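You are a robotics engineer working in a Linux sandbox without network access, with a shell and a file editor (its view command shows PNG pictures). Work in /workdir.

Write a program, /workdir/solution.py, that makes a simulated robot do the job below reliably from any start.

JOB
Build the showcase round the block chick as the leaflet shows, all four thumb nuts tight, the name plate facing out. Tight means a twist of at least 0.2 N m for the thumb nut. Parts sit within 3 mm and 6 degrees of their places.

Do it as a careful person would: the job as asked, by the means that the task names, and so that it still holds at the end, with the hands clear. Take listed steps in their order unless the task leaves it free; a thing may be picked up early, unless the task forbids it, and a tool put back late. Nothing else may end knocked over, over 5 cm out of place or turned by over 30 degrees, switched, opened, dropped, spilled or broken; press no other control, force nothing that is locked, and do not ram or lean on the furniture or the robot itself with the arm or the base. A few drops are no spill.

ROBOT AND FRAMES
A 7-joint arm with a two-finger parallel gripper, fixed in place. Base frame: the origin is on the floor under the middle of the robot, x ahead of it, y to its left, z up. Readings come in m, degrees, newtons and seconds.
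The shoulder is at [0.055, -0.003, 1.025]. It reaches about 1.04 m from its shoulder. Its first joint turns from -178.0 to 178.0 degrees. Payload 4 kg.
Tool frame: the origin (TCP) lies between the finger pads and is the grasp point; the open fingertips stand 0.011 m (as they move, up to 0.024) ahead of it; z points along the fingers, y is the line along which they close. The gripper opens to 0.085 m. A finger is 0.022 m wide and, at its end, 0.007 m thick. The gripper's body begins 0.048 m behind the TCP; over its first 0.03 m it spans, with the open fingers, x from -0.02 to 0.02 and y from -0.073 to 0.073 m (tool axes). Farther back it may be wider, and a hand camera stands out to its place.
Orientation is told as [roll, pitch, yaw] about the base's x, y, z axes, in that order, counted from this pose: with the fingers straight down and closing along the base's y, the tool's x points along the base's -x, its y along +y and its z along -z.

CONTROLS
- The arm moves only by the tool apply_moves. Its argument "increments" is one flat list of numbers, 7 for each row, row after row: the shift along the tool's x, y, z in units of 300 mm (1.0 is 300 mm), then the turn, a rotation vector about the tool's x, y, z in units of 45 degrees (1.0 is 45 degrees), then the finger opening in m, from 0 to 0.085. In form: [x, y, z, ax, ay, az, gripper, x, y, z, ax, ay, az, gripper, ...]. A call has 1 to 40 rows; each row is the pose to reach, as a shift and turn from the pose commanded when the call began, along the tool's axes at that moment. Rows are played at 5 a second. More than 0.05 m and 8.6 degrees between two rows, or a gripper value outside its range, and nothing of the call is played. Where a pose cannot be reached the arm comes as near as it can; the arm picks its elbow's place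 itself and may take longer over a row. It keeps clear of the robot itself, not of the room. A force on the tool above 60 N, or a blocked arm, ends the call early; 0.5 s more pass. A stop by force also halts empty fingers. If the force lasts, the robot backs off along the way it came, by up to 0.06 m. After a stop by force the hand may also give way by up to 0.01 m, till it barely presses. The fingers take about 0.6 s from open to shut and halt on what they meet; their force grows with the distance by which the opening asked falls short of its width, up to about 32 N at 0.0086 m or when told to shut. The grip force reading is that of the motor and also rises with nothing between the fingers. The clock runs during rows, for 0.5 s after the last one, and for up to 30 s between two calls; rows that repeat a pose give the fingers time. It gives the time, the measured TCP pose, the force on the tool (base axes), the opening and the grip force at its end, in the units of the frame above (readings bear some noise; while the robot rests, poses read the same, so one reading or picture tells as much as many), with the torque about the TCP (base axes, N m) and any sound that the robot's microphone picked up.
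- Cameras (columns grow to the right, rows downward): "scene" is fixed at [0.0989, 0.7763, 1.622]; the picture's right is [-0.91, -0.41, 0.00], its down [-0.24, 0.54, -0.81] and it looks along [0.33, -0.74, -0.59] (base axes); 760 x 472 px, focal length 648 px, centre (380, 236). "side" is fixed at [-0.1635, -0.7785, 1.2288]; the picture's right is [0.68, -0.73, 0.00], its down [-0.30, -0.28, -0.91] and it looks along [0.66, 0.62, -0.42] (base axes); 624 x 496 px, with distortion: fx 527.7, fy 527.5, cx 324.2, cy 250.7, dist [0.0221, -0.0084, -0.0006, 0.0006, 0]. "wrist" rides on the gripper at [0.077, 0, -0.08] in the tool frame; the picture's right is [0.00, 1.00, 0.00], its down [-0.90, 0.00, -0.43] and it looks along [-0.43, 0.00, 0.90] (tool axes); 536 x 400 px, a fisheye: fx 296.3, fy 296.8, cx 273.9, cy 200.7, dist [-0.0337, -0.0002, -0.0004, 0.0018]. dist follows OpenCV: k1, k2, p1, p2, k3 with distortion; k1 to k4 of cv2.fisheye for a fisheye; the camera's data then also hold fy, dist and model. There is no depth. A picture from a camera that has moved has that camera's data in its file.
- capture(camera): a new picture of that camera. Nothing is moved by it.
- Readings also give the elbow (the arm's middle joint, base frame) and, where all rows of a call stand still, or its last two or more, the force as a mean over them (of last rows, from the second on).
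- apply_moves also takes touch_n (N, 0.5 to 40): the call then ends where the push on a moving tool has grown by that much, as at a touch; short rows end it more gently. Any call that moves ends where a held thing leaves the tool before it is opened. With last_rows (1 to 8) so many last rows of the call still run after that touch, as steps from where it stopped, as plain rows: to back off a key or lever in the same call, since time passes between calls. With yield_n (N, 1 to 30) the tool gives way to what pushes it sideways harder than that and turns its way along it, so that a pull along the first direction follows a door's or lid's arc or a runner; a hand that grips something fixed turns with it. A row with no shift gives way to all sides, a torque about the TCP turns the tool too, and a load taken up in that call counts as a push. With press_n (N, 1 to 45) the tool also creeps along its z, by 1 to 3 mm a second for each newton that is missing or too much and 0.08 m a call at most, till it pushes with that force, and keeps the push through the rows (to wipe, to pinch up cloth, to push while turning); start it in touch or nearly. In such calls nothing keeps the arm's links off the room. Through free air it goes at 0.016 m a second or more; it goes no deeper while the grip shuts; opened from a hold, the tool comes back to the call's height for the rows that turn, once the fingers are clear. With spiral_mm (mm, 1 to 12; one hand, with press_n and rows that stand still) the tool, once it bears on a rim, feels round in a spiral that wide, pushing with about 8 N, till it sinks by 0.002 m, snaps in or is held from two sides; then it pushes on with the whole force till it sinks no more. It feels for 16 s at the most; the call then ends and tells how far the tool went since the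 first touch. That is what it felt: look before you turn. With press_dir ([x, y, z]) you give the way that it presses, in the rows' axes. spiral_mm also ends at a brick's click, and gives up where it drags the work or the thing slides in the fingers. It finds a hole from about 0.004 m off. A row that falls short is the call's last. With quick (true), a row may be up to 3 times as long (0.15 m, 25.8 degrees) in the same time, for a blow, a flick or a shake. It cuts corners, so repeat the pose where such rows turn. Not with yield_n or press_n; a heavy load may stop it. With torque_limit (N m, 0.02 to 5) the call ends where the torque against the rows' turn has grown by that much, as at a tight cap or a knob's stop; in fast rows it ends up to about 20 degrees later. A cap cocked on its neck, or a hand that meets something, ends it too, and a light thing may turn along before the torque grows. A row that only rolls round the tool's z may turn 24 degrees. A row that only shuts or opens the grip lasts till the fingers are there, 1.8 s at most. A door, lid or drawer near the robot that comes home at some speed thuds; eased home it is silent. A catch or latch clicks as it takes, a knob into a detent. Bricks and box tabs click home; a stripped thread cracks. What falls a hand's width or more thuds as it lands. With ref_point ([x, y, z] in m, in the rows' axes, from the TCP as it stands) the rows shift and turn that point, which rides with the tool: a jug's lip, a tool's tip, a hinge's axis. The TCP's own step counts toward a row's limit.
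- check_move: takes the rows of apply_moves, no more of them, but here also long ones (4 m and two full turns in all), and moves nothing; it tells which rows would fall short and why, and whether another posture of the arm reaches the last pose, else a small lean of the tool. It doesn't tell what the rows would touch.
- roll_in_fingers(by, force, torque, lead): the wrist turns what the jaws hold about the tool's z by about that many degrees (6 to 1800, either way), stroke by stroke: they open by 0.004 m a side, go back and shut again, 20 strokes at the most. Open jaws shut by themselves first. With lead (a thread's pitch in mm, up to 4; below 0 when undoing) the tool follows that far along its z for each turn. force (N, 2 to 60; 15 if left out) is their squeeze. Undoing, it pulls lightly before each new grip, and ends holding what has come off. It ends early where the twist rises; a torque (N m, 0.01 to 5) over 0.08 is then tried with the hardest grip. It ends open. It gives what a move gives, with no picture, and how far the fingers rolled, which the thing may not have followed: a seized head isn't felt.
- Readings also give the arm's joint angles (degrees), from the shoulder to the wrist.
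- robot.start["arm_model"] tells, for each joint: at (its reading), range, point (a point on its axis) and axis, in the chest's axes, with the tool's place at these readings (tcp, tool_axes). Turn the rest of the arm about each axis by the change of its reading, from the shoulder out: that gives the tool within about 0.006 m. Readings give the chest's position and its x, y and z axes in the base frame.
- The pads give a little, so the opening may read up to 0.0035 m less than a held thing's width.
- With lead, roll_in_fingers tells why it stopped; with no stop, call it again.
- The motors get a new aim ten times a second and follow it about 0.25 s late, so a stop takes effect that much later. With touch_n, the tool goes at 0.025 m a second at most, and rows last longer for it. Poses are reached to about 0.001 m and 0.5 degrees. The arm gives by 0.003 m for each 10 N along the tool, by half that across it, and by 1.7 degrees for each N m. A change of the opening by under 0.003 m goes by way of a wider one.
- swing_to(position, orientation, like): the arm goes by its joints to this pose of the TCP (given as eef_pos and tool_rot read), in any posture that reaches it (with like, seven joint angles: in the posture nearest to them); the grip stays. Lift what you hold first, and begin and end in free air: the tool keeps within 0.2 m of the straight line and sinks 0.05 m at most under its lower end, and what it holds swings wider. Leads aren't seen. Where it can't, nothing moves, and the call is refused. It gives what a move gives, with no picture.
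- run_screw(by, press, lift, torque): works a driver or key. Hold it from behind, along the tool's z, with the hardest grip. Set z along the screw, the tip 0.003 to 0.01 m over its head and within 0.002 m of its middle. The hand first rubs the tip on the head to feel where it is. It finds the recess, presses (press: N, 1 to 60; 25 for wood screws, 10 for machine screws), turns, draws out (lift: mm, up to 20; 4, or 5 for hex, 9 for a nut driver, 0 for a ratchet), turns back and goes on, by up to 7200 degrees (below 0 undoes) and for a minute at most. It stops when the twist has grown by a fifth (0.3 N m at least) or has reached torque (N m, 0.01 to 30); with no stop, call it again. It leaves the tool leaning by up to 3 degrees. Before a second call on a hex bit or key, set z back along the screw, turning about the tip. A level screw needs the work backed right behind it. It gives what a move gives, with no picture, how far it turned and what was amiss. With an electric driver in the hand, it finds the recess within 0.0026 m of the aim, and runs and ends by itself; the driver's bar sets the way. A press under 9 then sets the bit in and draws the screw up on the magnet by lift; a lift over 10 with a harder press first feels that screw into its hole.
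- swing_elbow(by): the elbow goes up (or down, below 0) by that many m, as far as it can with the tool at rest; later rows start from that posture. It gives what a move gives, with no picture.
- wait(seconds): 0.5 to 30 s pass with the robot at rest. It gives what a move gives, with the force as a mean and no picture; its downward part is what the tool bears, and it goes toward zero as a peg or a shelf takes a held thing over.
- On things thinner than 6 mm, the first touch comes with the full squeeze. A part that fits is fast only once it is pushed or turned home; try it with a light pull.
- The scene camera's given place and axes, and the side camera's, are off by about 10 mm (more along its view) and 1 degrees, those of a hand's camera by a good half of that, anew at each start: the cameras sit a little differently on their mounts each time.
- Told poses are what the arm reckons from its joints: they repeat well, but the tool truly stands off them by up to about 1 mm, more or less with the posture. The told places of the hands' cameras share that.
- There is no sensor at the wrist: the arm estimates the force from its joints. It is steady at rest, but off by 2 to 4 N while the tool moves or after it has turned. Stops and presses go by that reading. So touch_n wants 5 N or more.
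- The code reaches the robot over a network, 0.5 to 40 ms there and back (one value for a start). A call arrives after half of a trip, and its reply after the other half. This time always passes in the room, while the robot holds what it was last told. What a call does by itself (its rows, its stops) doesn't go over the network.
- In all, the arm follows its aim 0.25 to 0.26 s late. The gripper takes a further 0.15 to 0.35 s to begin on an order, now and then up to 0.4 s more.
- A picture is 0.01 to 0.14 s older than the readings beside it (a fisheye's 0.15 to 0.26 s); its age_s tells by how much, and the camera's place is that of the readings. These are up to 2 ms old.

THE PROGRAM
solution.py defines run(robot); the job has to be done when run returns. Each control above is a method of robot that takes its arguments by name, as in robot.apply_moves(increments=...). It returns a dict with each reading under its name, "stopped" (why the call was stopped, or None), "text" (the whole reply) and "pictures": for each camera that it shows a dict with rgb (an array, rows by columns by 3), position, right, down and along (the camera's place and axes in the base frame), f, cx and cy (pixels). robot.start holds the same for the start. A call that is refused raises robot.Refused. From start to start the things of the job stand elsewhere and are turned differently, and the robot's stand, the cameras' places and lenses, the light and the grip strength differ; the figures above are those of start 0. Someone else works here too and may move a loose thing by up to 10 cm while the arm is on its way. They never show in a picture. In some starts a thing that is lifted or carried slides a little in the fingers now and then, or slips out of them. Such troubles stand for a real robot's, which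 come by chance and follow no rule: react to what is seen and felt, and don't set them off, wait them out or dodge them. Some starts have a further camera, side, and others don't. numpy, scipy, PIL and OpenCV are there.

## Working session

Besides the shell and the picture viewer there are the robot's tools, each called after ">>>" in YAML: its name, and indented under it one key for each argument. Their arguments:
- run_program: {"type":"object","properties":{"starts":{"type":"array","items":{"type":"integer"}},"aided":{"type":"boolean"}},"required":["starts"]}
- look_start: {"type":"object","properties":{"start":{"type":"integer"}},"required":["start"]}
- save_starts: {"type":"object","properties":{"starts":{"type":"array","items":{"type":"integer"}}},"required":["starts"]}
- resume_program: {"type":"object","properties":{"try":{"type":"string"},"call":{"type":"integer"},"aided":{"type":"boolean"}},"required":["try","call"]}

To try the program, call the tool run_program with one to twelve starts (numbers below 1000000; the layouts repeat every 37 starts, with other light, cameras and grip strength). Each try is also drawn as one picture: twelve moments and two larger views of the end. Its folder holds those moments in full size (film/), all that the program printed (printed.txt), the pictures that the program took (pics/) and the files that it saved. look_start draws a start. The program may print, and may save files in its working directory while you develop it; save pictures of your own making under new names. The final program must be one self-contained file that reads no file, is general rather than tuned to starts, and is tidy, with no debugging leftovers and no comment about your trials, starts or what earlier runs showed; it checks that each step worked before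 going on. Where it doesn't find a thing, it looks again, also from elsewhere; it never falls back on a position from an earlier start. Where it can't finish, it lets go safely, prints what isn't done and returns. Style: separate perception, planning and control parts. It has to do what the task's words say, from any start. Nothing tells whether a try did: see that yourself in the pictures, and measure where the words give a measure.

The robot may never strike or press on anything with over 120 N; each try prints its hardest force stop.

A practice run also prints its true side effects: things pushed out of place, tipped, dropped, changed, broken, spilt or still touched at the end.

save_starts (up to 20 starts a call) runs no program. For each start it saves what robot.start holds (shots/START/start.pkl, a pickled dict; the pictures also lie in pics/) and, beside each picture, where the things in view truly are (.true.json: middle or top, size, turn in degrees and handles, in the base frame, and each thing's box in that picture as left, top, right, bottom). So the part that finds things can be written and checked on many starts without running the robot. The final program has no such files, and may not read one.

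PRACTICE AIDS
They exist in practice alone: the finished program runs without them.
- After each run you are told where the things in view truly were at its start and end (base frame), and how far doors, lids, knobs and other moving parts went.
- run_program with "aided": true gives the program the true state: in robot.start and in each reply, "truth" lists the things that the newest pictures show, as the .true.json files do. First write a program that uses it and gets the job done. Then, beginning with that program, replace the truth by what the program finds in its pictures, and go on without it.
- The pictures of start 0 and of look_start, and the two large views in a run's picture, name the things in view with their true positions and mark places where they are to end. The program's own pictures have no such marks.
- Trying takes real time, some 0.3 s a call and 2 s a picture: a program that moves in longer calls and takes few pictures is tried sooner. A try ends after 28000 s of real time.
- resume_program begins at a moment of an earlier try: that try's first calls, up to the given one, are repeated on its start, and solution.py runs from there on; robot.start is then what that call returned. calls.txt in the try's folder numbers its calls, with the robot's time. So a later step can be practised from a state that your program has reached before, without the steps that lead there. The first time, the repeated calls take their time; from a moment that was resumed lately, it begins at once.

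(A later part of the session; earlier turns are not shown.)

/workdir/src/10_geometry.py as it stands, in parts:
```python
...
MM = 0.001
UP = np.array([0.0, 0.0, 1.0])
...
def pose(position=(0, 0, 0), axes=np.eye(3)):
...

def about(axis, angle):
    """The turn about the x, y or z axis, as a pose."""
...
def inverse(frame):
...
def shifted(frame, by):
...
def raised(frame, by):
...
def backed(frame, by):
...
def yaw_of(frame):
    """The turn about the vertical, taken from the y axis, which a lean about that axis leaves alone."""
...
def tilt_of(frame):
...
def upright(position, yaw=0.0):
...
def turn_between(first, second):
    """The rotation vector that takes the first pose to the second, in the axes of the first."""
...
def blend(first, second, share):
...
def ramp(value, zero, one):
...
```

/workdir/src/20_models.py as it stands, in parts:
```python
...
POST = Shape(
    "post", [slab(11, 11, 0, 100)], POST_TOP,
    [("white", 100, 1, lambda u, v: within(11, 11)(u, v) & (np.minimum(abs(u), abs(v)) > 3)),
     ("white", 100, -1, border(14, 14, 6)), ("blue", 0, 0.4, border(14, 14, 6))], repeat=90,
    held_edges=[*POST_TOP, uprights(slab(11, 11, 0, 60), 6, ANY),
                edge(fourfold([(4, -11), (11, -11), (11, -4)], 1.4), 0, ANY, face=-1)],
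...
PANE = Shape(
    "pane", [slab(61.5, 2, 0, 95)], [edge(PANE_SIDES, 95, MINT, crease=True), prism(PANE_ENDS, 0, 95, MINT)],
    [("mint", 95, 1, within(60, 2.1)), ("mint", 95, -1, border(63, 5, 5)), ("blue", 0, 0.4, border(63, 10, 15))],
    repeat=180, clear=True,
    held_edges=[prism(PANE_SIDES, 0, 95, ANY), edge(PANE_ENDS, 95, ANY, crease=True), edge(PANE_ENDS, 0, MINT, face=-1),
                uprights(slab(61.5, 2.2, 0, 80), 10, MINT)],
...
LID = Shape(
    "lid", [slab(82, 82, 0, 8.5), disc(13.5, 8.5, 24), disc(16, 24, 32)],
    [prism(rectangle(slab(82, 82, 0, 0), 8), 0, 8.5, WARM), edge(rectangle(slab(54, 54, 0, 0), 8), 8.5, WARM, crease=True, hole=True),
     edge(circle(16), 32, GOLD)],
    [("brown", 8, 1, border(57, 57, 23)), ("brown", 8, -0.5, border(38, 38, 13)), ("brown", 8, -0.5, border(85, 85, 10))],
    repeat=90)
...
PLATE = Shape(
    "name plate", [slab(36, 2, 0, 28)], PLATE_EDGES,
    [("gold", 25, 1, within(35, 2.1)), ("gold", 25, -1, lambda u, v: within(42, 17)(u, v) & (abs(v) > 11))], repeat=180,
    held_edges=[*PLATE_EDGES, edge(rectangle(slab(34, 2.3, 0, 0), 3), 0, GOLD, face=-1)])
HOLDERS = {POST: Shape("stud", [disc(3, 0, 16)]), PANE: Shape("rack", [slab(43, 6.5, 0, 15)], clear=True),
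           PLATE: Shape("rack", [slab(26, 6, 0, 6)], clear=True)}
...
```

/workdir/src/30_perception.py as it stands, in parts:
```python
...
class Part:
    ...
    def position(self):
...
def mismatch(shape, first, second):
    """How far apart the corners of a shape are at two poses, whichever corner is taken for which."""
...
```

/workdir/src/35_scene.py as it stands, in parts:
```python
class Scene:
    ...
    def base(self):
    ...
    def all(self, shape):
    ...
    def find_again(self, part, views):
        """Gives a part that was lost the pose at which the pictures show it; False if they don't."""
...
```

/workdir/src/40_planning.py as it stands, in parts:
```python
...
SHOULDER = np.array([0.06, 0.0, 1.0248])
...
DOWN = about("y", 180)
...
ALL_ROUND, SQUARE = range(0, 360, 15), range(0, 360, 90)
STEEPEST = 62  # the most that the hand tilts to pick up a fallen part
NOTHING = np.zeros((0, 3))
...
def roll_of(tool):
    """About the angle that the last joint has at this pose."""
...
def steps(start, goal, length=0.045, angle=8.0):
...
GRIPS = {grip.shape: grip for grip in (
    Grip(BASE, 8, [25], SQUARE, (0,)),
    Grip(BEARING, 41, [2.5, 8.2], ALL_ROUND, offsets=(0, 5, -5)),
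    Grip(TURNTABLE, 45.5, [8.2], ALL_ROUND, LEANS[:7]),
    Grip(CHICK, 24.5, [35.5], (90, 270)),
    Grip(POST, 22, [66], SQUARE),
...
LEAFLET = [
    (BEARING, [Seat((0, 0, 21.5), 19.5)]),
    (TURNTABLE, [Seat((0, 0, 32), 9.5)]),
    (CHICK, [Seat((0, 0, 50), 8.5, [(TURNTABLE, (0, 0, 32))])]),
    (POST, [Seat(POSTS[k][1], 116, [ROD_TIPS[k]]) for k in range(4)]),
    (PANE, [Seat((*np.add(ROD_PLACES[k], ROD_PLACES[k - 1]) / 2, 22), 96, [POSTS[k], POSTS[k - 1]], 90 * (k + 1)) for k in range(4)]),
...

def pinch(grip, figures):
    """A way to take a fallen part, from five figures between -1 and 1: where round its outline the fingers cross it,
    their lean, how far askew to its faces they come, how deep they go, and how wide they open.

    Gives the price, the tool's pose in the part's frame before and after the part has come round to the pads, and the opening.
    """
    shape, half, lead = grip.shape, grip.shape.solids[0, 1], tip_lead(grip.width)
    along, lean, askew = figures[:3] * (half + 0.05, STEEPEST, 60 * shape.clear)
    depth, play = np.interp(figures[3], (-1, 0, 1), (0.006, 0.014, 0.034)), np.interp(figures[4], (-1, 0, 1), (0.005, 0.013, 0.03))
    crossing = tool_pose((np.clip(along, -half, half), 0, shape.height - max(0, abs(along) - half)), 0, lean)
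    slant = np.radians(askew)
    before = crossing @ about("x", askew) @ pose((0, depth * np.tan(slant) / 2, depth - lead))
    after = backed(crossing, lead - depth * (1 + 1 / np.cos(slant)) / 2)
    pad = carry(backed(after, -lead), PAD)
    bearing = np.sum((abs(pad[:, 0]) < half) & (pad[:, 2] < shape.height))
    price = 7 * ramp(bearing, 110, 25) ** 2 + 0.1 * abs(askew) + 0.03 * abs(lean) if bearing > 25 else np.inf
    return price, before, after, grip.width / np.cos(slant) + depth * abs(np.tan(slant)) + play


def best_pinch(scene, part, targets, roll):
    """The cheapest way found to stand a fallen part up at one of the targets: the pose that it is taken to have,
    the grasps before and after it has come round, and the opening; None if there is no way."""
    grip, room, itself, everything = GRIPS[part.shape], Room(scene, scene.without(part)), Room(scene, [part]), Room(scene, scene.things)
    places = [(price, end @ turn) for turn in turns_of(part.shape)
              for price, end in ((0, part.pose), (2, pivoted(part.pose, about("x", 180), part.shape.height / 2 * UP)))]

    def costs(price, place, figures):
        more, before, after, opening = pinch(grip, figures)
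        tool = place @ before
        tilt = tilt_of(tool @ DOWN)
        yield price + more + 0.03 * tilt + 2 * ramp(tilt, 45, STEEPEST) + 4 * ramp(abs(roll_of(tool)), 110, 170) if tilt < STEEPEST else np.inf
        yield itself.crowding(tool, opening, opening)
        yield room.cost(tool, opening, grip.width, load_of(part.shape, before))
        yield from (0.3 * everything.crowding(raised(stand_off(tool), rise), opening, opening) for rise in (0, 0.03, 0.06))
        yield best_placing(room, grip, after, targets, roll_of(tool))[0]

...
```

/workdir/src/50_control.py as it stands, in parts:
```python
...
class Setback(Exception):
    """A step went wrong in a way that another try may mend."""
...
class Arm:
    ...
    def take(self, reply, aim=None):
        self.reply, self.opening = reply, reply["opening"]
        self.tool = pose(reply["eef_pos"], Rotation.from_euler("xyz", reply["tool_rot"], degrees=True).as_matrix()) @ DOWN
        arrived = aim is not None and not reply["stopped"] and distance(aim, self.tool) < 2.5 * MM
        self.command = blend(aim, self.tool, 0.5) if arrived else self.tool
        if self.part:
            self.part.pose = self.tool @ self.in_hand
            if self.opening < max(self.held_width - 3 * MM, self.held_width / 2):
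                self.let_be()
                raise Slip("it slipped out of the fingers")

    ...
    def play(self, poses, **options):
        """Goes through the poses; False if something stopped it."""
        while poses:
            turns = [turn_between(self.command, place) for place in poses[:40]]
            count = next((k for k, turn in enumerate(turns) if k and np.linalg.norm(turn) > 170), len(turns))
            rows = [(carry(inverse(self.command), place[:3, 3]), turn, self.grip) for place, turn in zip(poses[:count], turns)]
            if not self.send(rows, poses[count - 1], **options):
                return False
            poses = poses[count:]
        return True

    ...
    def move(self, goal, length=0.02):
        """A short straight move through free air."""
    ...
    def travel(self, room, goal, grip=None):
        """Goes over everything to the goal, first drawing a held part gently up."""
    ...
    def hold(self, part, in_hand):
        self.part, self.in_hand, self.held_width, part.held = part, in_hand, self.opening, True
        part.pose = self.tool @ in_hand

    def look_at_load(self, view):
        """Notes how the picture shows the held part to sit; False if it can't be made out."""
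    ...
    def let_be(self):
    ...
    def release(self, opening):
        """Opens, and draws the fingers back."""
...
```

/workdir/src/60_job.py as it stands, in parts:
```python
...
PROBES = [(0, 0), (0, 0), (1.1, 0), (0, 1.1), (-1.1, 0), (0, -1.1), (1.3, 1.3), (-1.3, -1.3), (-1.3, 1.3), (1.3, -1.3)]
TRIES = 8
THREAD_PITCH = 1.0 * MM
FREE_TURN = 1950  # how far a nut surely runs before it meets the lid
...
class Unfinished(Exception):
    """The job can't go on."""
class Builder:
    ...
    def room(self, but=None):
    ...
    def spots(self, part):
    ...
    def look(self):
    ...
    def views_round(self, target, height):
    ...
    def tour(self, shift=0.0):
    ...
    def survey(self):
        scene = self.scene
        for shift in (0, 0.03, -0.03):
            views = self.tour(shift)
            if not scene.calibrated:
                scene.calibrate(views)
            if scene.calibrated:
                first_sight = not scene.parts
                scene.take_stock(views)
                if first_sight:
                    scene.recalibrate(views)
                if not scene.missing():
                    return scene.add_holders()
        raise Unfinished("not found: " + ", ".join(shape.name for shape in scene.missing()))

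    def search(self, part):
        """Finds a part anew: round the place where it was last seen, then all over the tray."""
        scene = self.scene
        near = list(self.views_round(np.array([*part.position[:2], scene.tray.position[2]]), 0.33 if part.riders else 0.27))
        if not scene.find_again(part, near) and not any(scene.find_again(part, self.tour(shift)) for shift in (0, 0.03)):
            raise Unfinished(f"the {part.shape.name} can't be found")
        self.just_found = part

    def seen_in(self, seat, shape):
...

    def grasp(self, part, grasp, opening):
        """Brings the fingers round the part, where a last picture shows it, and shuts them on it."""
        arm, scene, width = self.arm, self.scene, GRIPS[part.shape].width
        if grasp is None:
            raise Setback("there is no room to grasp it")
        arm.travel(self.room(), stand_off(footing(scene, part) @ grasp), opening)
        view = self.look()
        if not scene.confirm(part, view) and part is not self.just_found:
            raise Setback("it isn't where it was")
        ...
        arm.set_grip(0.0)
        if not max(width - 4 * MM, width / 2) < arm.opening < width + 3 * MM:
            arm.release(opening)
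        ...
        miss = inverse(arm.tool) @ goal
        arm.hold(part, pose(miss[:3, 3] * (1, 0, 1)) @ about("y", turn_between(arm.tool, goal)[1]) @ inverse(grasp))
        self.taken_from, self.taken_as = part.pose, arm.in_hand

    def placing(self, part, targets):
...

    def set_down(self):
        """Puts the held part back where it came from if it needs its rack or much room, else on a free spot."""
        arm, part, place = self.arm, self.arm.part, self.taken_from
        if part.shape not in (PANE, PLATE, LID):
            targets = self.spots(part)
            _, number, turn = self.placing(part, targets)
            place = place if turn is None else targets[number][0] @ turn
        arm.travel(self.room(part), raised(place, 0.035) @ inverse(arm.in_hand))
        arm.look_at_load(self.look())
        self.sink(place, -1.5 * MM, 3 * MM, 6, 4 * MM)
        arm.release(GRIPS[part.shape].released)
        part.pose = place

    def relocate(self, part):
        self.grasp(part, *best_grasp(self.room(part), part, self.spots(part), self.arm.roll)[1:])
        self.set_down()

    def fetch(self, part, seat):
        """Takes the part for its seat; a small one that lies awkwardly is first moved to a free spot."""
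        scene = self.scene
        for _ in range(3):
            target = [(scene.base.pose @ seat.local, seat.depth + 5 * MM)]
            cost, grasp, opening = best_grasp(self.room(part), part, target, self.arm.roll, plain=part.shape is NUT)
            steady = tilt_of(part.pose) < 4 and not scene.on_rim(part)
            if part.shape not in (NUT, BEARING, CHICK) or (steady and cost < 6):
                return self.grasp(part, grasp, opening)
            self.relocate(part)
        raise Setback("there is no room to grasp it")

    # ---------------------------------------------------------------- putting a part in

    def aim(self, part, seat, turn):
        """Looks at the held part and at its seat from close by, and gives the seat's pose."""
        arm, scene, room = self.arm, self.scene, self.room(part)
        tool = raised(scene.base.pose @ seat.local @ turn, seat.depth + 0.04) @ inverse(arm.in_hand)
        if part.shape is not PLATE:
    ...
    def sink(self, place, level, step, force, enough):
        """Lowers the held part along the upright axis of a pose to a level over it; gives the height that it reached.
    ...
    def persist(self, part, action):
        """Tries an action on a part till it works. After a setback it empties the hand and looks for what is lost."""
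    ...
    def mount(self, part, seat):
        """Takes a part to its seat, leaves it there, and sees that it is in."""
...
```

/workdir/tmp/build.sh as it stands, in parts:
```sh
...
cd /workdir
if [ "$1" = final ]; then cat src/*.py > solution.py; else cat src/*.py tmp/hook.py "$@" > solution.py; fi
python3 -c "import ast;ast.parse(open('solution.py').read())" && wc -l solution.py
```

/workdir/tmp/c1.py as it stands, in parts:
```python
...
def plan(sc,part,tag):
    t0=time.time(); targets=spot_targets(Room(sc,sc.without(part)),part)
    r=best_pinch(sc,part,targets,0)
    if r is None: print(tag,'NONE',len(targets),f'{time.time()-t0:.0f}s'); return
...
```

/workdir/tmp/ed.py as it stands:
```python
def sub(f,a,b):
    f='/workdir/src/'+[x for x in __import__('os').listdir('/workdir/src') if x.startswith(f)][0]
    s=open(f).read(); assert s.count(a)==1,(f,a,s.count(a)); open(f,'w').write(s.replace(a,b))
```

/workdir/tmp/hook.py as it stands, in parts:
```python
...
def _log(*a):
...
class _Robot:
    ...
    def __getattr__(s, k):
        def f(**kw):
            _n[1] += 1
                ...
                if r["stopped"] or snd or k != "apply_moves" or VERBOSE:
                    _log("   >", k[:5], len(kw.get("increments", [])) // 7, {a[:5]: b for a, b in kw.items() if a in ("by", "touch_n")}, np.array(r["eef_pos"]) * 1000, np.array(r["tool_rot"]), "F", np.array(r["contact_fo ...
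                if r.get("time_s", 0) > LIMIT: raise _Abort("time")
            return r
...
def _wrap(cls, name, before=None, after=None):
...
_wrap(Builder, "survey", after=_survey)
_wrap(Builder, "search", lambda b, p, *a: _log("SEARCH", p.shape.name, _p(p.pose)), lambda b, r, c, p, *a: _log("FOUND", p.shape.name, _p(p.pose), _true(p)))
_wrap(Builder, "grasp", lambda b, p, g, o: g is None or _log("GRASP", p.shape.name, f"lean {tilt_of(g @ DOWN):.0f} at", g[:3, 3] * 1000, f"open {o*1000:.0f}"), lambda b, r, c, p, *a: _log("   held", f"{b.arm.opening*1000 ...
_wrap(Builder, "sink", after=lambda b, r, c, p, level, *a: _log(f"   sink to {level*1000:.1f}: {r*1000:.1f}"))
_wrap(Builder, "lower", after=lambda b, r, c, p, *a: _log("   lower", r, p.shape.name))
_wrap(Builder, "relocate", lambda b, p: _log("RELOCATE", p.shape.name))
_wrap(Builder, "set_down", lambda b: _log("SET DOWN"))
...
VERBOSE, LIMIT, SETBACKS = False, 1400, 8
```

```bash
cd /workdir && cat > tmp/e1.py <<'EOF'
exec(open('tmp/ed.py').read())
sub('40','''STEEPEST = 62  # the most that the hand tilts to pick up a fallen part''','''STEEPEST = 76  # the most that the hand tilts to stand a fallen part up''')
sub('40','''    price = 7 * ramp(bearing, 110, 25) ** 2 + 0.1 * abs(askew) + 0.03 * abs(lean) if bearing > 25 else np.inf
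''','''    price = 7 * ramp(bearing, 110, 25) ** 2 + 0.1 * abs(askew) + tilt_price(abs(lean)) if bearing > 25 else np.inf
''')
sub('40','''def pinch(grip''','''def tilt_price(tilt):
    return 0.02 * tilt + 4 * ramp(tilt, 40, STEEPEST) ** 2 if tilt <= STEEPEST else np.inf


def pinch(grip''')
sub('40','''        tilt = tilt_of(tool @ DOWN)
        yield price + more + 0.03 * tilt + 2 * ramp(tilt, 45, STEEPEST) + 4 * ramp(abs(roll_of(tool)), 110, 170) if tilt < STEEPEST else np.inf
''','''        yield price + more + tilt_price(tilt_of(tool @ DOWN)) + 4 * ramp(abs(roll_of(tool)), 110, 170)
''')
sub('50','''            if self.opening < max(self.held_width - 3 * MM, self.held_width / 2):
                self.let_be()''','''            if self.opening < max(self.held_width - 3 * MM, self.held_width / 2):
                self.part.pose = blend(before, self.part.pose, 0.25)
                self.let_be()''')
sub('50','''            self.part.pose = self.tool @ self.in_hand
            if self.opening''','''            before, self.part.pose = self.part.pose, self.tool @ self.in_hand
            if self.opening''')
sub('50','''        """Goes through the poses; False if something stopped it."""
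''','''        """Goes through the poses; False if something stopped it."""
        poses = [place for start, goal in zip([self.command, *poses], poses) for place in steps(start, goal, 0.049, 8.5)]
''')
sub('50','''        self.part, self.in_hand, self.held_width, part.held = part, in_hand, self.opening, True
        part.pose = self.tool @ in_hand
''','''        self.part, self.in_hand, self.held_width = part, in_hand, min(self.opening, GRIPS[part.shape].width)
        part.foot, part.pose, part.held, part.fallen = part.position, self.tool @ in_hand, True, False
''')
sub('60','''        near = list(self.views_round(np.array([*part.position[:2], scene.tray.position[2]]), 0.33 if part.riders else 0.27))
        if not scene.find_again(part, near) and not any(scene.find_again(part, self.tour(shift)) for shift in (0, 0.03)):
            raise Unfinished(f"the {part.shape.name} can't be found")
        self.just_found = part
''','''        views = list(self.views_round(np.array([*part.position[:2], scene.tray.position[2]]), 0.33 if part.riders else 0.27))
        for shift in (0, 0.03, None):
            if scene.find_again(part, views):
                break
            if shift is None:
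                raise Unfinished(f"the {part.shape.name} can't be found")
            views = views[:3] + self.tour(shift)
        if part.fallen:
            scene.find_again(part, views + list(self.views_round(part.middle, 0.22)))
        self.just_found = part
''')
sub('60','''    def grasp(self, part, grasp, opening):
        """Brings the fingers round the part, where a last picture shows it, and shuts them on it."""''','''    def grasp(self, part, grasp, opening, settled=None):
        """Brings the fingers round the part, where a last picture shows it, and shuts them on it.

        settled: the grasp once the part has come round to the pads, if they meet it askew.
        """''')
sub('60','''< arm.opening < width + 3 * MM:''','''< arm.opening < (opening if part.fallen else width + 3 * MM):''')
sub('60','''turn_between(arm.tool, goal)[1]) @ inverse(grasp))
        self.taken_from, self.taken_as = part.pose, arm.in_hand
''','''turn_between(arm.tool, goal)[1]) @ inverse(grasp if settled is None else settled))
        self.taken_from, self.taken_as = part.pose, arm.in_hand
''')
s=open('src/60_job.py').read()
a=s.index('    def set_down(self):'); b=s.index('    def relocate')
s=s[:a]+'''    def set_down(self):
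        """Leaves the held part on a free spot or in a rack; the lid and the name plate where they came from."""
        arm, part, place = self.arm, self.arm.part, self.taken_from
        if part.shape not in (PLATE, LID):
            targets = self.spots(part)
            _, number, turn = self.placing(part, targets)
            place = place if turn is None else targets[number][0] @ turn
        for _ in range(3):
            arm.travel(self.room(part), raised(place, 0.045) @ inverse(arm.in_hand))
            before = part.pose
            if not arm.look_at_load(self.look()) or mismatch(part.shape, before, part.pose) < 6 * MM:
                break
        rack = HOLDERS[part.shape].height if part.shape in (PANE, PLATE) else np.inf
        for probe in RACK_PROBES:
            if self.sink(place @ pose((0, probe * MM, 0)), -1.5 * MM, 3 * MM, 6, 4 * MM) < 0.6 * rack:
                arm.release(GRIPS[part.shape].released)
                part.pose = place
                return
            arm.move(raised(arm.command, 0.012))
        raise Setback("it doesn't go into the rack")

    def stand_up(self, part):
        """Pinches a fallen post or pane where the fingers can get at it, lifts it gently, and sets it down upright."""
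        arm = self.arm
        plan = best_pinch(self.scene, part, self.spots(part))
        if plan is None:
            raise Setback("it lies where the fingers can't get at it")
        part.pose, before, after, opening = plan
        inward = (part.middle - (part.pose @ before)[:3, 3]) * (1, 1, 0)
        self.grasp(part, before, opening, after)
        askew = np.linalg.norm(turn_between(before, after))
        arm.move(shifted(arm.command, 0.07 * UP + inward / np.linalg.norm(inward) * askew * 0.5 * MM), 0.007)
        self.set_down()

'''+s[b:]
s=s.replace('''        scene = self.scene
        for _ in range(3):
            target =''','''        scene = self.scene
        if part.fallen:
            self.stand_up(part)
        for _ in range(3):
            target =''').replace('''TRIES = 8
''','''RACK_PROBES = [0, 0.8, -0.8, 1.6, -1.6, 2.4, -2.4]
TRIES = 8
''')
open('src/60_job.py','w').write(s)
sub('40','def best_pinch(scene, part, targets, roll):','def best_pinch(scene, part, targets):')
EOF
python3 tmp/e1.py; sed -i 's/best_pinch(sc,part,targets,0)/best_pinch(sc,part,targets)/' tmp/c1.py
OMP_NUM_THREADS=1 python3 tmp/c1.py 0,1,2,3,a,b > tmp/o1 & OMP_NUM_THREADS=1 python3 tmp/c1.py c,5,7,8,9 > tmp/o2; wait; cat tmp/o1 tmp/o2
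cat > tmp/x_drop.py <<'EOF'


# ---- experiment: topple things on purpose and rescue them
import random
SETBACKS, LIMIT = 20, 1500
def _dbuild(self):
    self.survey(); sc, arm = self.scene, self.arm
    rnd = random.Random(int(abs(sc.base.position[0] * 1e6)))
    seats = dict(LEAFLET)
    def nearest(shape): return min(sc.all(shape), key=lambda p: np.linalg.norm(p.position - SHOULDER))
    def topple(part, seat):
        self.fetch(part, seat)
        arm.move(raised(arm.command, 0.03), 0.01)
        a = rnd.choice([0, 180]) if part.shape is PANE else rnd.uniform(0, 360)
        fr = upright(part.middle, yaw_of(part.pose) + a)
        arm.move(fr @ pose((0, -0.002, 0)) @ about("x", rnd.uniform(6, 10) if part.shape is PANE else rnd.uniform(18, 25)) @ inverse(fr) @ arm.command)
        _log("DROP", part.shape.name, a)
        arm.release(0.06)
        self.lost.append(part)
    for shape in (POST, PANE):
        for k, seat in enumerate(seats[shape]):
            part = nearest(shape)
            if DROPS(shape, k): self.persist(part, lambda: topple(part, seat))
            self.persist(part, lambda: self.mount(part, seat))
Builder.build = _dbuild
def DROPS(shape, k): return shape is PANE or k in (0, 3)
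EOF
cat > tmp/e2.py <<'EOF'
s=open('tmp/hook.py').read()
s=s.replace('''lambda b, p, g, o: g is None or''','''lambda b, p, g, o, *a: g is None or''')
s=s.replace('''"J7", round(r["joint angles"][6]),''','''"J", np.round(r["joint angles"]).astype(int)[2:],''')
s=s.replace('''_wrap(Builder, "relocate",''','''_bp = best_pinch
def best_pinch(scene, part, targets):
    r = _bp(scene, part, targets)
    if r is None: _log("PINCH none"); return r
    place, b, af, o = r; tool = place @ b
    _log(f"PINCH cost {best_pinch.cost:.1f} tip", backed(af, -0.0235)[:3, 3] * 1000, f"lean {tilt_of(af @ DOWN):.0f} askew {np.linalg.norm(turn_between(b, af)):.0f} tilt {tilt_of(tool @ DOWN):.0f} roll {roll_of(tool):.0f} open {o*1000:.0f}")
    return r
_wrap(Builder, "stand_up", lambda b, p: globals().update(VERBOSE=True), lambda *a: globals().update(VERBOSE=False))
_wrap(Builder, "relocate",''')
s=s.replace('''_log("FOUND", p.shape.name,''','''_log("FOUND", p.fallen, p.shape.name,''')
open('tmp/hook.py','w').write(s)
EOF
python3 tmp/e2.py; tmp/build.sh tmp/x_drop.py; cat tmp/brief.py
```

```text
0 cost 9.0 tip [49.44  0.   35.39] lean 51 askew 12 tilt 53 roll -156 open 24 area 344 flip False 9s
1 cost 7.6 tip [52.26  0.   35.31] lean 44 askew 5 tilt 53 roll 109 open 20 area 304 flip False 11s
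2 cost 1.9 tip [-29.68   0.    69.14] lean 0 askew 2 tilt 53 roll 96 open 27 area 572 flip False 9s
3 cost 0.7 tip [61.52  0.   55.53] lean 0 askew 0 tilt 31 roll 89 open 31 area 412 flip False 4s
a cost 10.1 tip [47.38  0.   83.2 ] lean 22 askew 60 tilt 30 roll 70 open 33 area 276 flip False 5s
b cost 11.7 tip [-61.48   0.    75.91] lean 0 askew 60 tilt 23 roll 71 open 41 area 220 flip True 4s
c cost 20.8 tip [-47.68   0.    74.96] lean 73 askew 60 tilt 29 roll -149 open 43 area 320 flip False 9s
5 cost 0.8 tip [ 1.54  0.   40.78] lean 29 askew 0 tilt 1 roll -5 open 48 area 432 flip False 18s
7 cost 1.4 tip [ 4.53  0.   79.46] lean 30 askew 0 tilt 39 roll 110 open 47 area 444 flip False 9s
8 cost 4.5 tip [ 8.85  0.   85.32] lean 68 askew 0 tilt 18 roll -1 open 41 area 432 flip False 7s
9 cost 3.6 tip [ 2.98  0.   51.52] lean 59 askew 0 tilt 31 roll -28 open 34 area 360 flip False 6s
2045 solution.py
import sys,re
skip=re.compile(sys.argv[2]) if len(sys.argv)>2 else None
for l in open(sys.argv[1]+'/log.txt'):
    l=re.sub(r'\s+',' ',l.rstrip()).replace('[ ','[').replace(' ]',']')
    l=re.sub(r'-0\.(?=[ \]])','0',l); l=re.sub(r'(\d)\.(?=[ \]])',r'\1',l)
    if not (skip and skip.search(l)): print(l[:220])
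```

>>> run_program:
  starts: [37,7]
  aided: true

```text
start 37: the program ran to its end; ended at 146 s after 93 calls; force stops 0; side effects: none; picture: runs/017_start37/film.png
truly, at the start (base frame, m): showcase base middle [0.485, -0.189, 0.816], turned 7.0 degrees; thrust bearing middle [0.469, -0.358, 0.754], turned 166.0 degrees; red turntable middle [0.38, -0.525, 0.762], turned -90.0 degrees; block chick middle [0.532, -0.373, 0.776], turned 7.0 degrees; showcase lid middle [0.535, -0.505, 0.765], turned -90.0 degrees; slotted post middle [0.37, -0.045, 0.799], turned -90.0 degrees; clear pane middle [0.385, 0.09, 0.797], turned -90.0 degrees; slotted post middle [0.44, -0.045, 0.799], turned -90.0 degrees; clear pane middle [0.445, 0.09, 0.797], turned -90.0 degrees; slotted post middle [0.51, -0.045, 0.799], turned -90.0 degrees; clear pane middle [0.505, 0.09, 0.797], turned -90.0 degrees; slotted post middle [0.58, -0.045, 0.799], turned -90.0 degrees; clear pane middle [0.565, 0.09, 0.797], turned -90.0 degrees; name plate middle [0.585, -0.365, 0.763], turned -90.0 degrees; thumb nut middle [0.297, -0.384, 0.747], turned 74.0 degrees; thumb nut middle [0.289, -0.276, 0.747], turned 69.0 degrees
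truly, at the end (base frame, m): showcase base middle [0.485, -0.189, 0.816], turned 7.0 degrees; thrust bearing middle [0.469, -0.358, 0.754], turned 166.0 degrees; red turntable middle [0.38, -0.525, 0.762], turned -90.0 degrees; block chick middle [0.532, -0.373, 0.776], turned 7.0 degrees; showcase lid middle [0.535, -0.505, 0.765], turned -90.0 degrees; slotted post middle [0.377, -0.062, 0.76], turned -168.0 degrees; clear pane middle [0.385, 0.09, 0.797], turned -90.0 degrees; slotted post middle [0.44, -0.045, 0.799], turned -90.0 degrees; clear pane middle [0.445, 0.09, 0.797], turned -90.0 degrees; slotted post middle [0.51, -0.045, 0.799], turned -90.0 degrees; clear pane middle [0.505, 0.09, 0.797], turned -90.0 degrees; slotted post middle [0.58, -0.045, 0.799], turned -90.0 degrees; clear pane middle [0.565, 0.09, 0.797], turned -90.0 degrees; name plate middle [0.585, -0.365, 0.763], turned -90.0 degrees; thumb nut middle [0.297, -0.384, 0.747], turned 74.0 degrees; thumb nut middle [0.289, -0.276, 0.747], turned 69.0 degrees
post: it found no way there; nothing moved; trying again
post: the fingers didn't shut on it; trying again
post: it lies where the fingers can't get at it; trying again
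post: it found no way there; nothing moved; trying again
post: it found no way there; nothing moved; trying again
post: it found no way there; nothing moved; trying again
post: it found no way there; nothing moved; trying again
post: it found no way there; nothing moved; trying again
Stopped: the post went wrong 8 times.
Not in place or not tight: bearing, turntable, chick, post, post, post, post, pane, pane, pane, pane, lid, nut, nut, nut, nut, name plate.

start 7: the program ran to its end; ended at 1313 s after 665 calls; force stops 0; side effects: none; picture: runs/017_start7/film.png
truly, at the start (base frame, m): showcase base middle [0.509, 0.346, 0.816], turned -45.0 degrees; thrust bearing middle [0.634, 0.255, 0.754], turned 85.0 degrees; red turntable middle [0.653, 0.008, 0.762], turned -67.0 degrees; block chick middle [0.58, 0.198, 0.776], turned -31.0 degrees; showcase lid middle [0.735, 0.163, 0.765], turned -45.0 degrees; slotted post middle [0.293, 0.371, 0.799], turned -45.0 degrees; clear pane middle [0.209, 0.477, 0.797], turned -45.0 degrees; slotted post middle [0.343, 0.421, 0.799], turned -45.0 degrees; clear pane middle [0.251, 0.52, 0.797], turned -45.0 degrees; slotted post middle [0.392, 0.47, 0.799], turned -45.0 degrees; clear pane middle [0.293, 0.562, 0.797], turned -45.0 degrees; slotted post middle [0.442, 0.52, 0.799], turned -45.0 degrees; clear pane middle [0.336, 0.605, 0.797], turned -45.0 degrees; name plate middle [0.672, 0.297, 0.763], turned -45.0 degrees; thumb nut middle [0.332, 0.345, 0.756], turned 148.0 degrees; thumb nut middle [0.308, 0.248, 0.747], turned -124.0 degrees
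truly, at the end (base frame, m): showcase base middle [0.509, 0.347, 0.816], turned -45.0 degrees; thrust bearing middle [0.634, 0.255, 0.754], turned 85.0 degrees; red turntable middle [0.653, 0.008, 0.762], turned -67.0 degrees; block chick middle [0.58, 0.198, 0.776], turned -31.0 degrees; showcase lid middle [0.735, 0.163, 0.765], turned -45.0 degrees; slotted post middle [0.613, 0.354, 0.817], turned 135.0 degrees; clear pane middle [0.566, 0.305, 0.819], turned -135.0 degrees; slotted post middle [0.516, 0.451, 0.817], turned -45.0 degrees; clear pane middle [0.565, 0.403, 0.819], turned -45.0 degrees; slotted post middle [0.42, 0.355, 0.817], turned -45.0 degrees; clear pane middle [0.469, 0.403, 0.819], turned -135.0 degrees; slotted post middle [0.516, 0.257, 0.817], turned -45.0 degrees; clear pane middle [0.468, 0.307, 0.819], turned -46.0 degrees; name plate middle [0.672, 0.297, 0.763], turned -45.0 degrees; thumb nut middle [0.332, 0.345, 0.756], turned 148.0 degrees; thumb nut middle [0.308, 0.248, 0.747], turned -124.0 degrees
pane: it doesn't go into the rack; trying again
pane: it doesn't go into the rack; trying again
pane: it doesn't go into the rack; trying again
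pane: it doesn't go into the rack; trying again
pane: it doesn't go into the rack; trying again
pane: it doesn't go into the rack; trying again
pane: it isn't where it was; trying again
pane: it isn't where it was; trying again
pane: it has slid in the fingers; trying again
Not in place or not tight: bearing, turntable, chick, post, post, post, post, pane, pane, pane, pane, lid, nut, nut, nut, nut, name plate.
```

```bash
cd /workdir; python3 tmp/brief.py runs/017_start37 'survey' | head -50
```

```text
 23.2 c20 mount [0 2.4 -2.1] [-0.2 -0.1 -0.5] tray [475.8 -214.6 750] y-90.0 t0.0
 23.2 c20 GRASP post lean 0 at [0 0 89.5] open 40
 41.2 c22 v11 confirm post True q0.93/60 d [-0.4 -0.5 0] ERR[0.3 0.1 1] dy-0.0
 45.7 c25 held 22.1 g24.8
 49.1 c27 DROP post 81.23032986094442
 51.8 c29 SEARCH post [353.4 -42.7 783.7] y-0.7 t22.0
 54.1 c30 SWING [64.7 59.6 925.3] y-168.7 t160.0 [197.9 17.4 925.4] y-173.2 t176.0
 55.0 c32 REFUSED swing_to it found no way there; nothing moved
 55.0 c32 PRINT post: it found no way there; nothing moved; trying again
 55.0 c32 SEARCH post [353.4 -42.7 783.7] y-0.7 t22.0
 61.2 c38 FOUND False post [602.5 -136.4 750] y-14.2 t0.0 ERR[22.5 -91.4 1] dy-14.2
 61.2 c38 MOUNT post cpu 16 real 105
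 61.2 c38 GRASP post lean 0 at [0 0 89.5] open 40
 64.7 c40 v15 confirm post False q0.13/60 d [0.1 0.8 0] ERR[22.5 -91.4 1] dy-14.2
 71.8 c45 PRINT post: the fingers didn't shut on it; trying again
 71.8 c45 SEARCH post [602.5 -136.4 750] y-14.2 t0.0
 118.1 c77 FOUND True post [329.1 -50.8 761.5] y-28.4 t90.2 ERR[0.9 0.4 1.3] dy-40.4 TILT90
 118.1 c77 MOUNT post cpu 43 real 190
 118.1 c77 PINCH none
 118.1 c77 PRINT post: it lies where the fingers can't get at it; trying again
 118.1 c77 SEARCH post [329.1 -50.8 761.5] y-28.4 t90.2
 118.1 c78 > apply 10 {} [263.1 -19.1 924.9] [-0.4 13.2 -178.1] F [0.2 0 0.6] Tz -0.18 o85.1 g0.1 J [-12 145 -12 37 25]
 136.7 c78 SWING [44 62.7 925.3] y-174.5 t160.0 [263.1 -19.1 924.9] y-178.0 t166.8
 136.7 c79 > apply 2 {} [263 -19.1 924.8] [-0.4 13.2 -178.1] F [0 0 0.6] Tz -0.2 o85.1 g0.2 J [-12 145 -12 37 25]
 137.6 c80 REFUSED swing_to it found no way there; nothing moved
 137.6 c80 PRINT post: it found no way there; nothing moved; trying again
 137.6 c80 SEARCH post [329.1 -50.8 761.5] y-28.4 t90.2
 137.6 c81 > apply 7 {} [260.9 -18.6 925.2] [-0.4 13.3 -178.1] F [0.1 0.6 0.8] Tz -0.15 o85.1 g0.1 J [-20 145 -16 38 32]
 138.9 c81 SWING [42 58.6 925.3] y-176.0 t160.0 [260.9 -18.6 925.2] y-178.0 t166.7
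 138.9 c82 > apply 2 {} [260.9 -18.6 925.1] [-0.4 13.3 -178.1] F [0.2 0.9 0.7] Tz -0.13 o85.1 g0.0 J [-20 145 -16 38 32]
 139.8 c83 REFUSED swing_to it found no way there; nothing moved
 139.8 c83 PRINT post: it found no way there; nothing moved; trying again
 139.8 c83 SEARCH post [329.1 -50.8 761.5] y-28.4 t90.2
 139.8 c84 > apply 7 {} [260.4 -17.8 925.1] [-0.4 13.3 -178.1] F [-0.6 1 0.1] Tz -0.18 o85.1 g0.0 J [-23 145 -18 39 35]
 140.6 c84 SWING [42 58.6 925.3] y-176.0 t160.0 [260.4 -17.8 925.1] y-178.0 t166.7
 140.6 c85 > apply 2 {} [260.4 -17.8 925.1] [-0.4 13.3 -178.1] F [-0.4 1 0.2] Tz -0.15 o85.1 g0.0 J [-23 145 -18 39 35]
 141.6 c86 REFUSED swing_to it found no way there; nothing moved
 141.6 c86 PRINT post: it found no way there; nothing moved; trying again
 141.6 c86 SEARCH post [329.1 -50.8 761.5] y-28.4 t90.2
 141.6 c87 > apply 7 {} [260.4 -17.8 925.1] [-0.4 13.3 -178.1] F [-0.5 0.7 0.2] Tz -0.16 o85.1 g0.0 J [-23 145 -18 39 35]
 142.3 c87 SWING [42 58.6 925.3] y-176.0 t160.0 [260.4 -17.8 925.1] y-178.0 t166.7
 142.3 c88 > apply 2 {} [260.4 -17.8 925.1] [-0.4 13.3 -178.1] F [-0.5 0.9 0.4] Tz -0.18 o85.1 g0.0 J [-23 145 -18 39 35]
 143.2 c89 REFUSED swing_to it found no way there; nothing moved
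 143.2 c89 PRINT post: it found no way there; nothing moved; trying again
 143.2 c89 SEARCH post [329.1 -50.8 761.5] y-28.4 t90.2
 143.2 c90 > apply 7 {} [260.4 -17.8 925.1] [-0.4 13.3 -178.1] F [-0.5 0.8 0.6] Tz -0.2 o85.1 g0.0 J [-23 145 -18 39 35]
 144.0 c90 SWING [42 58.6 925.3] y-176.0 t160.0 [260.4 -17.8 925.1] y-178.0 t166.7
 144.0 c91 > apply 2 {} [260.4 -17.8 925.1] [-0.4 13.3 -178.1] F [-0.3 0.7 0.2] Tz -0.2 o85.1 g0.1 J [-23 145 -18 39 35]
 144.9 c92 REFUSED swing_to it found no way there; nothing moved
 144.9 c92 PRINT post: it found no way there; nothing moved; trying again
```

```bash
cd /workdir && python3 tmp/brief.py runs/017_start7 'survey|sight|confirm base|> apply [0-9]+ \{\} .*\]$|sink to|> apply' | cut -c1-150 | head -150
```

```text
 24.3 c20 mount [-2.2 -0.1 6.5] [0.2 0.1 0.3] tray [487.3 324.2 751.3] y-45.0 t0.0
 24.3 c20 GRASP post lean 0 at [0 0 89.5] open 40
 44.3 c22 v11 confirm post True q0.97/60 d [1 -0.1 0] ERR[0.9 -0.4 2.3] dy-0.6
 48.7 c25 held 22.0 g42.7
 52.0 c27 DROP post 162.93476182516946
 54.4 c29 SEARCH post [280.7 363.3 782.9] y-44.8 t18.4
 101.5 c61 FOUND True post [271.8 332.6 761.9] y-140.7 t89.0 ERR[0.5 -0.7 2.7] dy-9.7 TILT90
 101.5 c61 MOUNT post cpu 42 real 168
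 101.5 c61 PINCH cost 5.4 tip [3.8 0 79.5] lean 60 askew 0 tilt 31 roll -30 open 46
 101.5 c61 GRASP post lean 60 at [-16.5 0 91.4] open 46
 123.8 c63 v28 confirm post True q1.00/30 d [-1.1 -1.3 0] ERR[-0.6 -2 2.7] dy-9.6 TILT90
 128.5 c66 held 22.0 g42.7
 131.4 c67 SET DOWN
 138.6 c69 v29 hand post q0.80/40 n90 tool d[-2.2 -0.5 1.6] r[0.3 -7 1.7] ERR[0.4 -6.5 2.4] dy2.6 TILT179
 142.5 c71 v30 hand post q0.72/40 n10 tool d[-0.1 0.1 0] r[-0.3 0 0.2] ERR[-0.5 -5.7 3.3] dy2.1 TILT174
 149.2 c74 GRASP post lean 0 at [0 0 89.5] open 40
 152.3 c76 v31 confirm post True q0.97/60 d [-0.1 -0.6 0] ERR[-0.5 -0.3 2.3] dy0.1 TILT180
 156.9 c79 held 22.0 g43.2
 161.4 c81 v32 hand post q0.78/76 n10 tool d[-0.2 0 -0.2] r[0.3 0.1 -0.2] ERR[-0.9 0.9 2.5] dy-0.2 TILT180
 165.8 c84 v33 hand post q0.78/76 n10 tool d[0.3 0 0.1] r[0 -0.1 0.1] ERR[0.2 -0.1 2.2] dy-0.1 TILT180
 172.1 c86 v34 hand post q0.93/68 n1 tool d[0 -0.1 0.1] r[0.1 -0.2 0] ERR[-0.6 0.2 2.5] dy-0.1 TILT180
 172.1 c86 lower True post
 175.0 c89 MOUNT post cpu 50 real 247
 175.0 c89 GRASP post lean 0 at [0 0 89.5] open 40
 179.1 c91 v36 confirm post True q1.00/60 d [0.6 -0.6 0] ERR[0 -1.4 2.3] dy0.1
 183.5 c94 held 22.0 g42.3
 186.6 c96 v37 hand post q0.92/76 n1 tool d[-0.3 0.1 -0.2] r[0.2 0 0.1] ERR[-0.4 -0.7 1.9] dy0.0
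 190.1 c99 v38 hand post q0.91/76 n1 tool d[0 -0.1 0] r[-0.1 0.1 0.1] ERR[0 -0.9 2.5] dy-0.3
 196.3 c101 v39 hand post q0.82/71 n10 tool d[-0.1 0.1 0] r[0 0.1 -0.2] ERR[-0.1 -1.2 2.3] dy-0.6
 196.3 c101 lower True post
 199.3 c104 MOUNT post cpu 51 real 284
 199.3 c104 GRASP post lean 0 at [0 0 89.5] open 40
 201.6 c106 v41 confirm post True q1.00/60 d [0.5 -0.3 0] ERR[0.5 -0.5 2.3] dy0.4
 206.2 c109 held 22.0 g42.7
 209.3 c111 v42 hand post q0.89/76 n1 tool d[-1 0.2 -0.1] r[0.2 0 -0.2] ERR[-0.3 -0.5 2.6] dy0.7
 214.1 c114 lower False post
 216.3 c117 v43 hand post q0.88/76 n10 tool d[-0.4 0.1 0] r[-0.1 0.4 -0.2] ERR[-0.6 -0.9 2.4] dy0.0
 221.0 c120 lower False post
 223.2 c123 v44 hand post q0.87/76 n10 tool d[-0.1 0 0] r[-0.1 0.1 0] ERR[-0.8 -1 2.7] dy-0.5
 227.8 c126 lower False post
 230.0 c129 v45 hand post q0.88/76 n1 tool d[0.3 0 0] r[0 0 0.1] ERR[-0.3 -1.3 2.5] dy-0.0
 234.8 c132 lower False post
 237.1 c135 v46 hand post q0.91/76 n1 tool d[0.1 0.1 0] r[0 0 -0.1] ERR[0 -0.4 2.6] dy0.0
 240.6 c138 v47 hand post q0.89/76 n1 tool d[-0.4 -0.1 -0.1] r[-0.1 -0.1 0.1] ERR[0 -0.9 2.2] dy0.1
 246.7 c140 v48 hand post q0.85/54 n10 tool d[0.4 0 -0.1] r[0 -0.2 0] ERR[-0.2 -0.5 2.7] dy-0.1
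 246.7 c140 lower True post
 249.5 c143 GRASP post lean 0 at [0 0 89.5] open 40
 252.0 c145 v50 confirm post True q0.97/60 d [0.5 -0.1 0] ERR[-0.1 -0.9 2.3] dy0.2
 256.4 c148 held 22.0 g42.6
 259.8 c150 DROP post 218.5583033585588
 262.4 c152 SEARCH post [444.4 536.3 785.1] y132.7 t22.9
 305.0 c184 FOUND True post [405.1 456.7 762] y59.4 t79.7 ERR[0 -0.4 1] dy0.4 TILT100
 305.0 c184 MOUNT post cpu 70 real 444
 305.0 c184 PINCH cost 3.1 tip [-9.5 0 38.4] lean 60 askew 0 tilt 20 roll 8 open 51
 305.0 c184 GRASP post lean 60 at [10.9 0 50.1] open 51
 321.9 c186 v67 confirm post True q0.67/42 d [-0.2 -0.6 0] ERR[-0.2 -1.1 1] dy0.4 TILT100
 327.0 c189 held 22.0 g42.8
 329.8 c190 SET DOWN
 337.5 c192 v68 hand post q0.68/81 n10 tool d[0.5 0.1 -0.3] r[0 -0.4 0] ERR[-2.1 0 -0.2] dy0.2 TILT179
 344.2 c195 GRASP post lean 0 at [0 0 89.5] open 40
 349.3 c197 v69 confirm post True q1.00/60 d [3.4 0.1 0] ERR[0 0.4 2.3] dy-0.7 TILT180
 353.7 c200 held 22.0 g42.6
 357.2 c202 v70 hand post q0.92/76 n1 tool d[-1 0.2 0] r[-0.2 -0.2 0] ERR[0 -0.4 2.7] dy-0.1 TILT180
 361.7 c206 v71 hand post q0.89/76 n1 tool d[-0.1 0.1 -0.1] r[0 0 0] ERR[0.1 0.5 2.7] dy-0.9 TILT180
 367.9 c208 v72 hand post q0.79/56 n10 tool d[0.4 0.1 0.1] r[0 0 0] ERR[0.4 -0.1 2.5] dy-0.3 TILT180
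 367.9 c208 lower True post
 371.1 c211 GRASP pane lean 0 at [0 0 90.9] open 22
 374.5 c212 SWING [207.8 476.8 902.2] y-45.2 t180.0 [247.9 445 922.5] y-57.9 t179.6
 375.4 c214 > swing 0 {} [208 477.1 973.6] [-0.2 -0.1 -44.9] F [-5.4 -1.3 -0.6] Tz 0.14 o22.3 g0.1 J [-54 80 -148 -77 -143]
 394.5 c217 v74 confirm pane True q0.85/52 d [0.6 0.6 0] ERR[-0.7 0.4 1.8] dy0.0
 399.1 c220 held 4.0 g38.7
 401.8 c222 DROP pane 180
 404.6 c224 SEARCH pane [211 480.2 781.9] y134.9 t6.3
 409.1 c229 SWING [220 489.2 929.2] y-135.1 t170.0 [214.7 542.7 945] y-98.1 t177.9
 410.0 c231 > swing 0 {} [219.9 489.5 978.5] [0 9.9 -135.3] F [5.2 2.4 1.4] Tz -0.13 o85.1 g0.1 J [-72 86 -129 -76 112]
 427.4 c234 FOUND False pane [209.3 476.3 751.3] y134.8 t0.0 ERR[0.3 -0.7 1.8] dy-0.2
 427.4 c234 MOUNT pane cpu 78 real 637
 427.4 c234 GRASP pane lean 0 at [0 0 90.9] open 22
 432.4 c235 SWING [209.3 476.3 902.2] y-45.2 t180.0 [208.9 476.4 924.3] y-55.3 t178.8
 433.3 c237 > swing 0 {} [209.6 476.4 973.8] [-0.3 -0.1 -45.1] F [-0.4 0.5 -1.5] Tz -0.01 o22.0 g0.0 J [-58 80 -146 -78 -145]
 452.5 c240 v78 confirm pane True q1.00/52 d [-0.8 1.3 0] ERR[-0.5 0.6 1.8] dy-0.0
 457.1 c243 held 4.0 g38.5
 461.9 c245 v79 hand pane q0.96/49 n1 tool d[0.9 0.3 -0.1] r[0.1 -1 -0.1] ERR[0.5 0.4 2] dy-0.5
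 467.2 c248 v80 hand pane q0.97/37 n1 tool d[0.3 0.1 0] r[-0.1 -0.1 0] ERR[0.3 0 2.4] dy0.1 TILT1
 472.4 c250 v81 hand pane q1.00/16 n1 tool d[0 0.3 0] r[0 0 0.2] ERR[0 -0.5 2.4] dy0.2 TILT1
 472.4 c250 lower True pane
 475.3 c253 GRASP pane lean 0 at [0 0 90.9] open 22
 479.4 c255 v83 confirm pane True q1.00/52 d [0.8 0.3 0] ERR[0.2 -0.4 1.8] dy-0.1
 484.0 c258 held 4.0 g38.7
 486.8 c260 DROP pane 180
 490.2 c262 SEARCH pane [255.1 524.2 782.3] y134.6 t9.5
 494.9 c267 SWING [264.1 533.2 929.2] y-135.4 t170.0 [258 582.3 943.3] y-101.9 t179.0
 495.8 c269 > swing 0 {} [264 533 979.4] [-0.3 9.8 -135.6] F [7.6 -1.3 2.1] Tz -0.09 o85.1 g0.0 J [-68 74 -127 -80 120]
 531.6 c285 SWING [673.7 86.3 964.1] y-135.0 t165.0 [667.3 91.7 964.9] y-135.1 t165.1
 533.3 c287 > swing 0 {} [673.9 86.4 1014.1] [0.2 14.9 -134.7] F [-2.8 0.1 -1.8] Tz -0.1 o85.1 g0.0 J [-51 62 -152 -73 -158]
 576.2 c301 SWING [235.1 503.4 925.9] y-134.8 t170.0 [237.5 537.7 924.8] y-100.5 t178.7
 577.1 c303 > swing 0 {} [235.1 503.4 975.7] [-0.2 9.9 -134.9] F [7.2 1.2 0.5] Tz -0.16 o85.1 g0.0 J [-71 83 -128 -77 115]
 594.6 c306 FOUND True pane [270.1 537.1 770.6] y38.4 t90.0 ERR[-0.1 0.2 3.6] dy84.4 TILT90
 594.6 c306 MOUNT pane cpu 107 real 849
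 594.6 c306 PINCH cost 9.2 tip [-61.4 0 74.3] lean 0 askew 60 tilt 30 roll 42 open 40
 594.6 c306 GRASP pane lean 60 at [-61.5 16.1 88.5] open 40
 616.5 c308 v100 confirm pane True q0.69/90 d [-2 -1.1 0] ERR[-1.9 -1.2 3.6] dy84.8 TILT90
 621.1 c311 held 10.1 g43.0
 624.0 c312 SET DOWN
 627.4 c313 SWING [164 520.8 897.2] y-45.2 t179.4 [184.7 512.7 995.8] y-46.5 t157.1
 628.3 c315 > swing 0 {} [164.3 520.8 1051.2] [0.1 -0.6 -45] F [-2.9 -2.2 -2.2] Tz 0.1 o4.0 g39.2 J [-59 62 -145 -93 -147]
 648.4 c318 v101 hand pane q0.73/26 n10 tool d[-0.2 0.3 0.8] r[0 -0.1 -2.6] ERR[-2.3 -0.5 8.2] dy-2.9 TILT4
 680.2 c342 PRINT pane: it doesn't go into the rack; trying again
 680.2 c342 SET DOWN
 682.1 c344 v102 hand pane q0.94/33 n10 tool d[-0.1 -0.1 6.2] r[-0.5 7.8 2.5] ERR[3.2 -3.1 0.9] dy-0.3 TILT5
 685.5 c346 v103 hand pane q0.79/33 n10 tool d[0.2 -0.1 0] r[0 0 0] ERR[3 -3.1 1.3] dy-0.2 TILT12
 715.0 c367 PRINT pane: it doesn't go into the rack; trying again
 715.0 c367 SET DOWN
 716.8 c369 v104 hand pane q0.72/32 n10 tool d[1.1 0.1 0] r[0.1 -0.1 -0.2] ERR[1.5 -3.9 2.2] dy-0.6 TILT12
 746.2 c390 PRINT pane: it doesn't go into the rack; trying again
 746.2 c390 SET DOWN
 748.0 c392 v105 hand pane q0.78/32 n10 tool d[0.2 0 0] r[-0.1 0 0.2] ERR[1.2 -3.3 2.4] dy0.2 TILT12
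 778.9 c414 PRINT pane: it doesn't go into the rack; trying again
 778.9 c414 SET DOWN
 780.6 c416 v106 hand pane q0.66/32 n10 tool d[0.3 0.1 0] r[0.1 0 -0.3] ERR[1.1 -3.2 3.3] dy-0.2 TILT11
 811.4 c438 PRINT pane: it doesn't go into the rack; trying again
 811.4 c438 SET DOWN
 813.1 c440 v107 hand pane q0.73/30 n10 tool d[0.6 0.4 0] r[0.1 0 -1] ERR[1.5 -2.5 3.6] dy-1.1 TILT11
 842.4 c461 PRINT pane: it doesn't go into the rack; trying again
 842.4 c461 SET DOWN
 844.1 c463 v108 hand pane q0.81/31 n90 tool d[-0.3 2.1 1.5] r[1 -2.1 -0.1] ERR[0.9 -1.3 3] dy-1.0 TILT10
 852.0 c467 SEARCH pane [207.8 476.8 751.3] y-45.2 t0.0
 857.0 c472 SWING [216.5 486 929.2] y-133.4 t170.0 [208.5 537.3 943.8] y-97.6 t178.2
 858.0 c474 > swing 0 {} [216.4 485.6 979.4] [0.1 9.9 -133.5] F [5.9 0.3 -0.4] Tz -0.07 o85.1 g0.1 J [-72 87 -129 -76 113]
 875.4 c477 FOUND False pane [210.8 475.3 751.3] y135.0 t0.0 ERR[0.8 -0.7 1.8] dy0.0
 875.4 c477 MOUNT pane cpu 115 real 1699
 875.4 c477 GRASP pane lean 0 at [0 0 90.9] open 22
 880.4 c479 v112 confirm pane True q0.71/52 d [-0.7 0.7 0] ERR[0.1 0 1.8] dy0.0
 884.8 c482 held 4.0 g39.4
 888.7 c484 v113 hand pane q0.94/52 n1 tool d[0.7 -0.2 -0.1] r[0.1 0.8 0] ERR[0.3 0.8 2.1] dy0.1
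 894.1 c487 v114 hand pane q0.93/40 n1 tool d[0.2 -0.1 0] r[0.1 0 0.1] ERR[0.9 0.2 1.9] dy-0.4 TILT1
 899.2 c489 v115 hand pane q0.96/26 n1 tool d[-0.3 0 0] r[0 0 0.1] ERR[0.3 0.7 2.3] dy-0.3 TILT1
 899.2 c489 lower True pane
 902.0 c492 GRASP pane lean 0 at [0 0 90.9] open 22
 905.3 c494 v117 confirm pane False q0.46/52 d [0.5 -0.8 0] ERR[0.7 0.2 2.1] dy0.0
 905.3 c494 PRINT pane: it isn't where it was; trying again
 905.3 c494 SEARCH pane [293.5 562.2 751.6] y135.0 t0.3
 914.6 c498 SWING [368.6 562.1 948.3] y179.9 t175.0 [349.9 564.7 943.3] y-110.2 t179.6
 915.5 c500 > swing 0 {} [368.9 562.1 998.5] [0 -5.2 179.7] F [0.7 -1.1 -0.4] Tz -0.09 o85.1 g0.0 J [-52 27 -141 -103 108]
 934.6 c505 FOUND False pane [292.5 562.6 751.3] y135.0 t0.0 ERR[-0.5 0.6 1.8] dy-0.0
 934.6 c505 GRASP pane lean 0 at [0 0 90.9] open 22
 938.7 c506 SWING [292.5 562.6 902.2] y-45.0 t180.0 [297.3 565.7 926.1] y-80.6 t176.3
 939.6 c508 > swing 0 {} [292.4 562.8 974.3] [0 -0.1 -45] F [-6 -2.1 -3.5] Tz 0.14 o22.0 g0.0 J [-48 51 -144 -89 -131]
 958.1 c511 v121 confirm pane True q0.98/52 d [0.6 0 0] ERR[0.1 0.6 1.8] dy-0.1
 962.7 c514 held 4.0 g38.7
```

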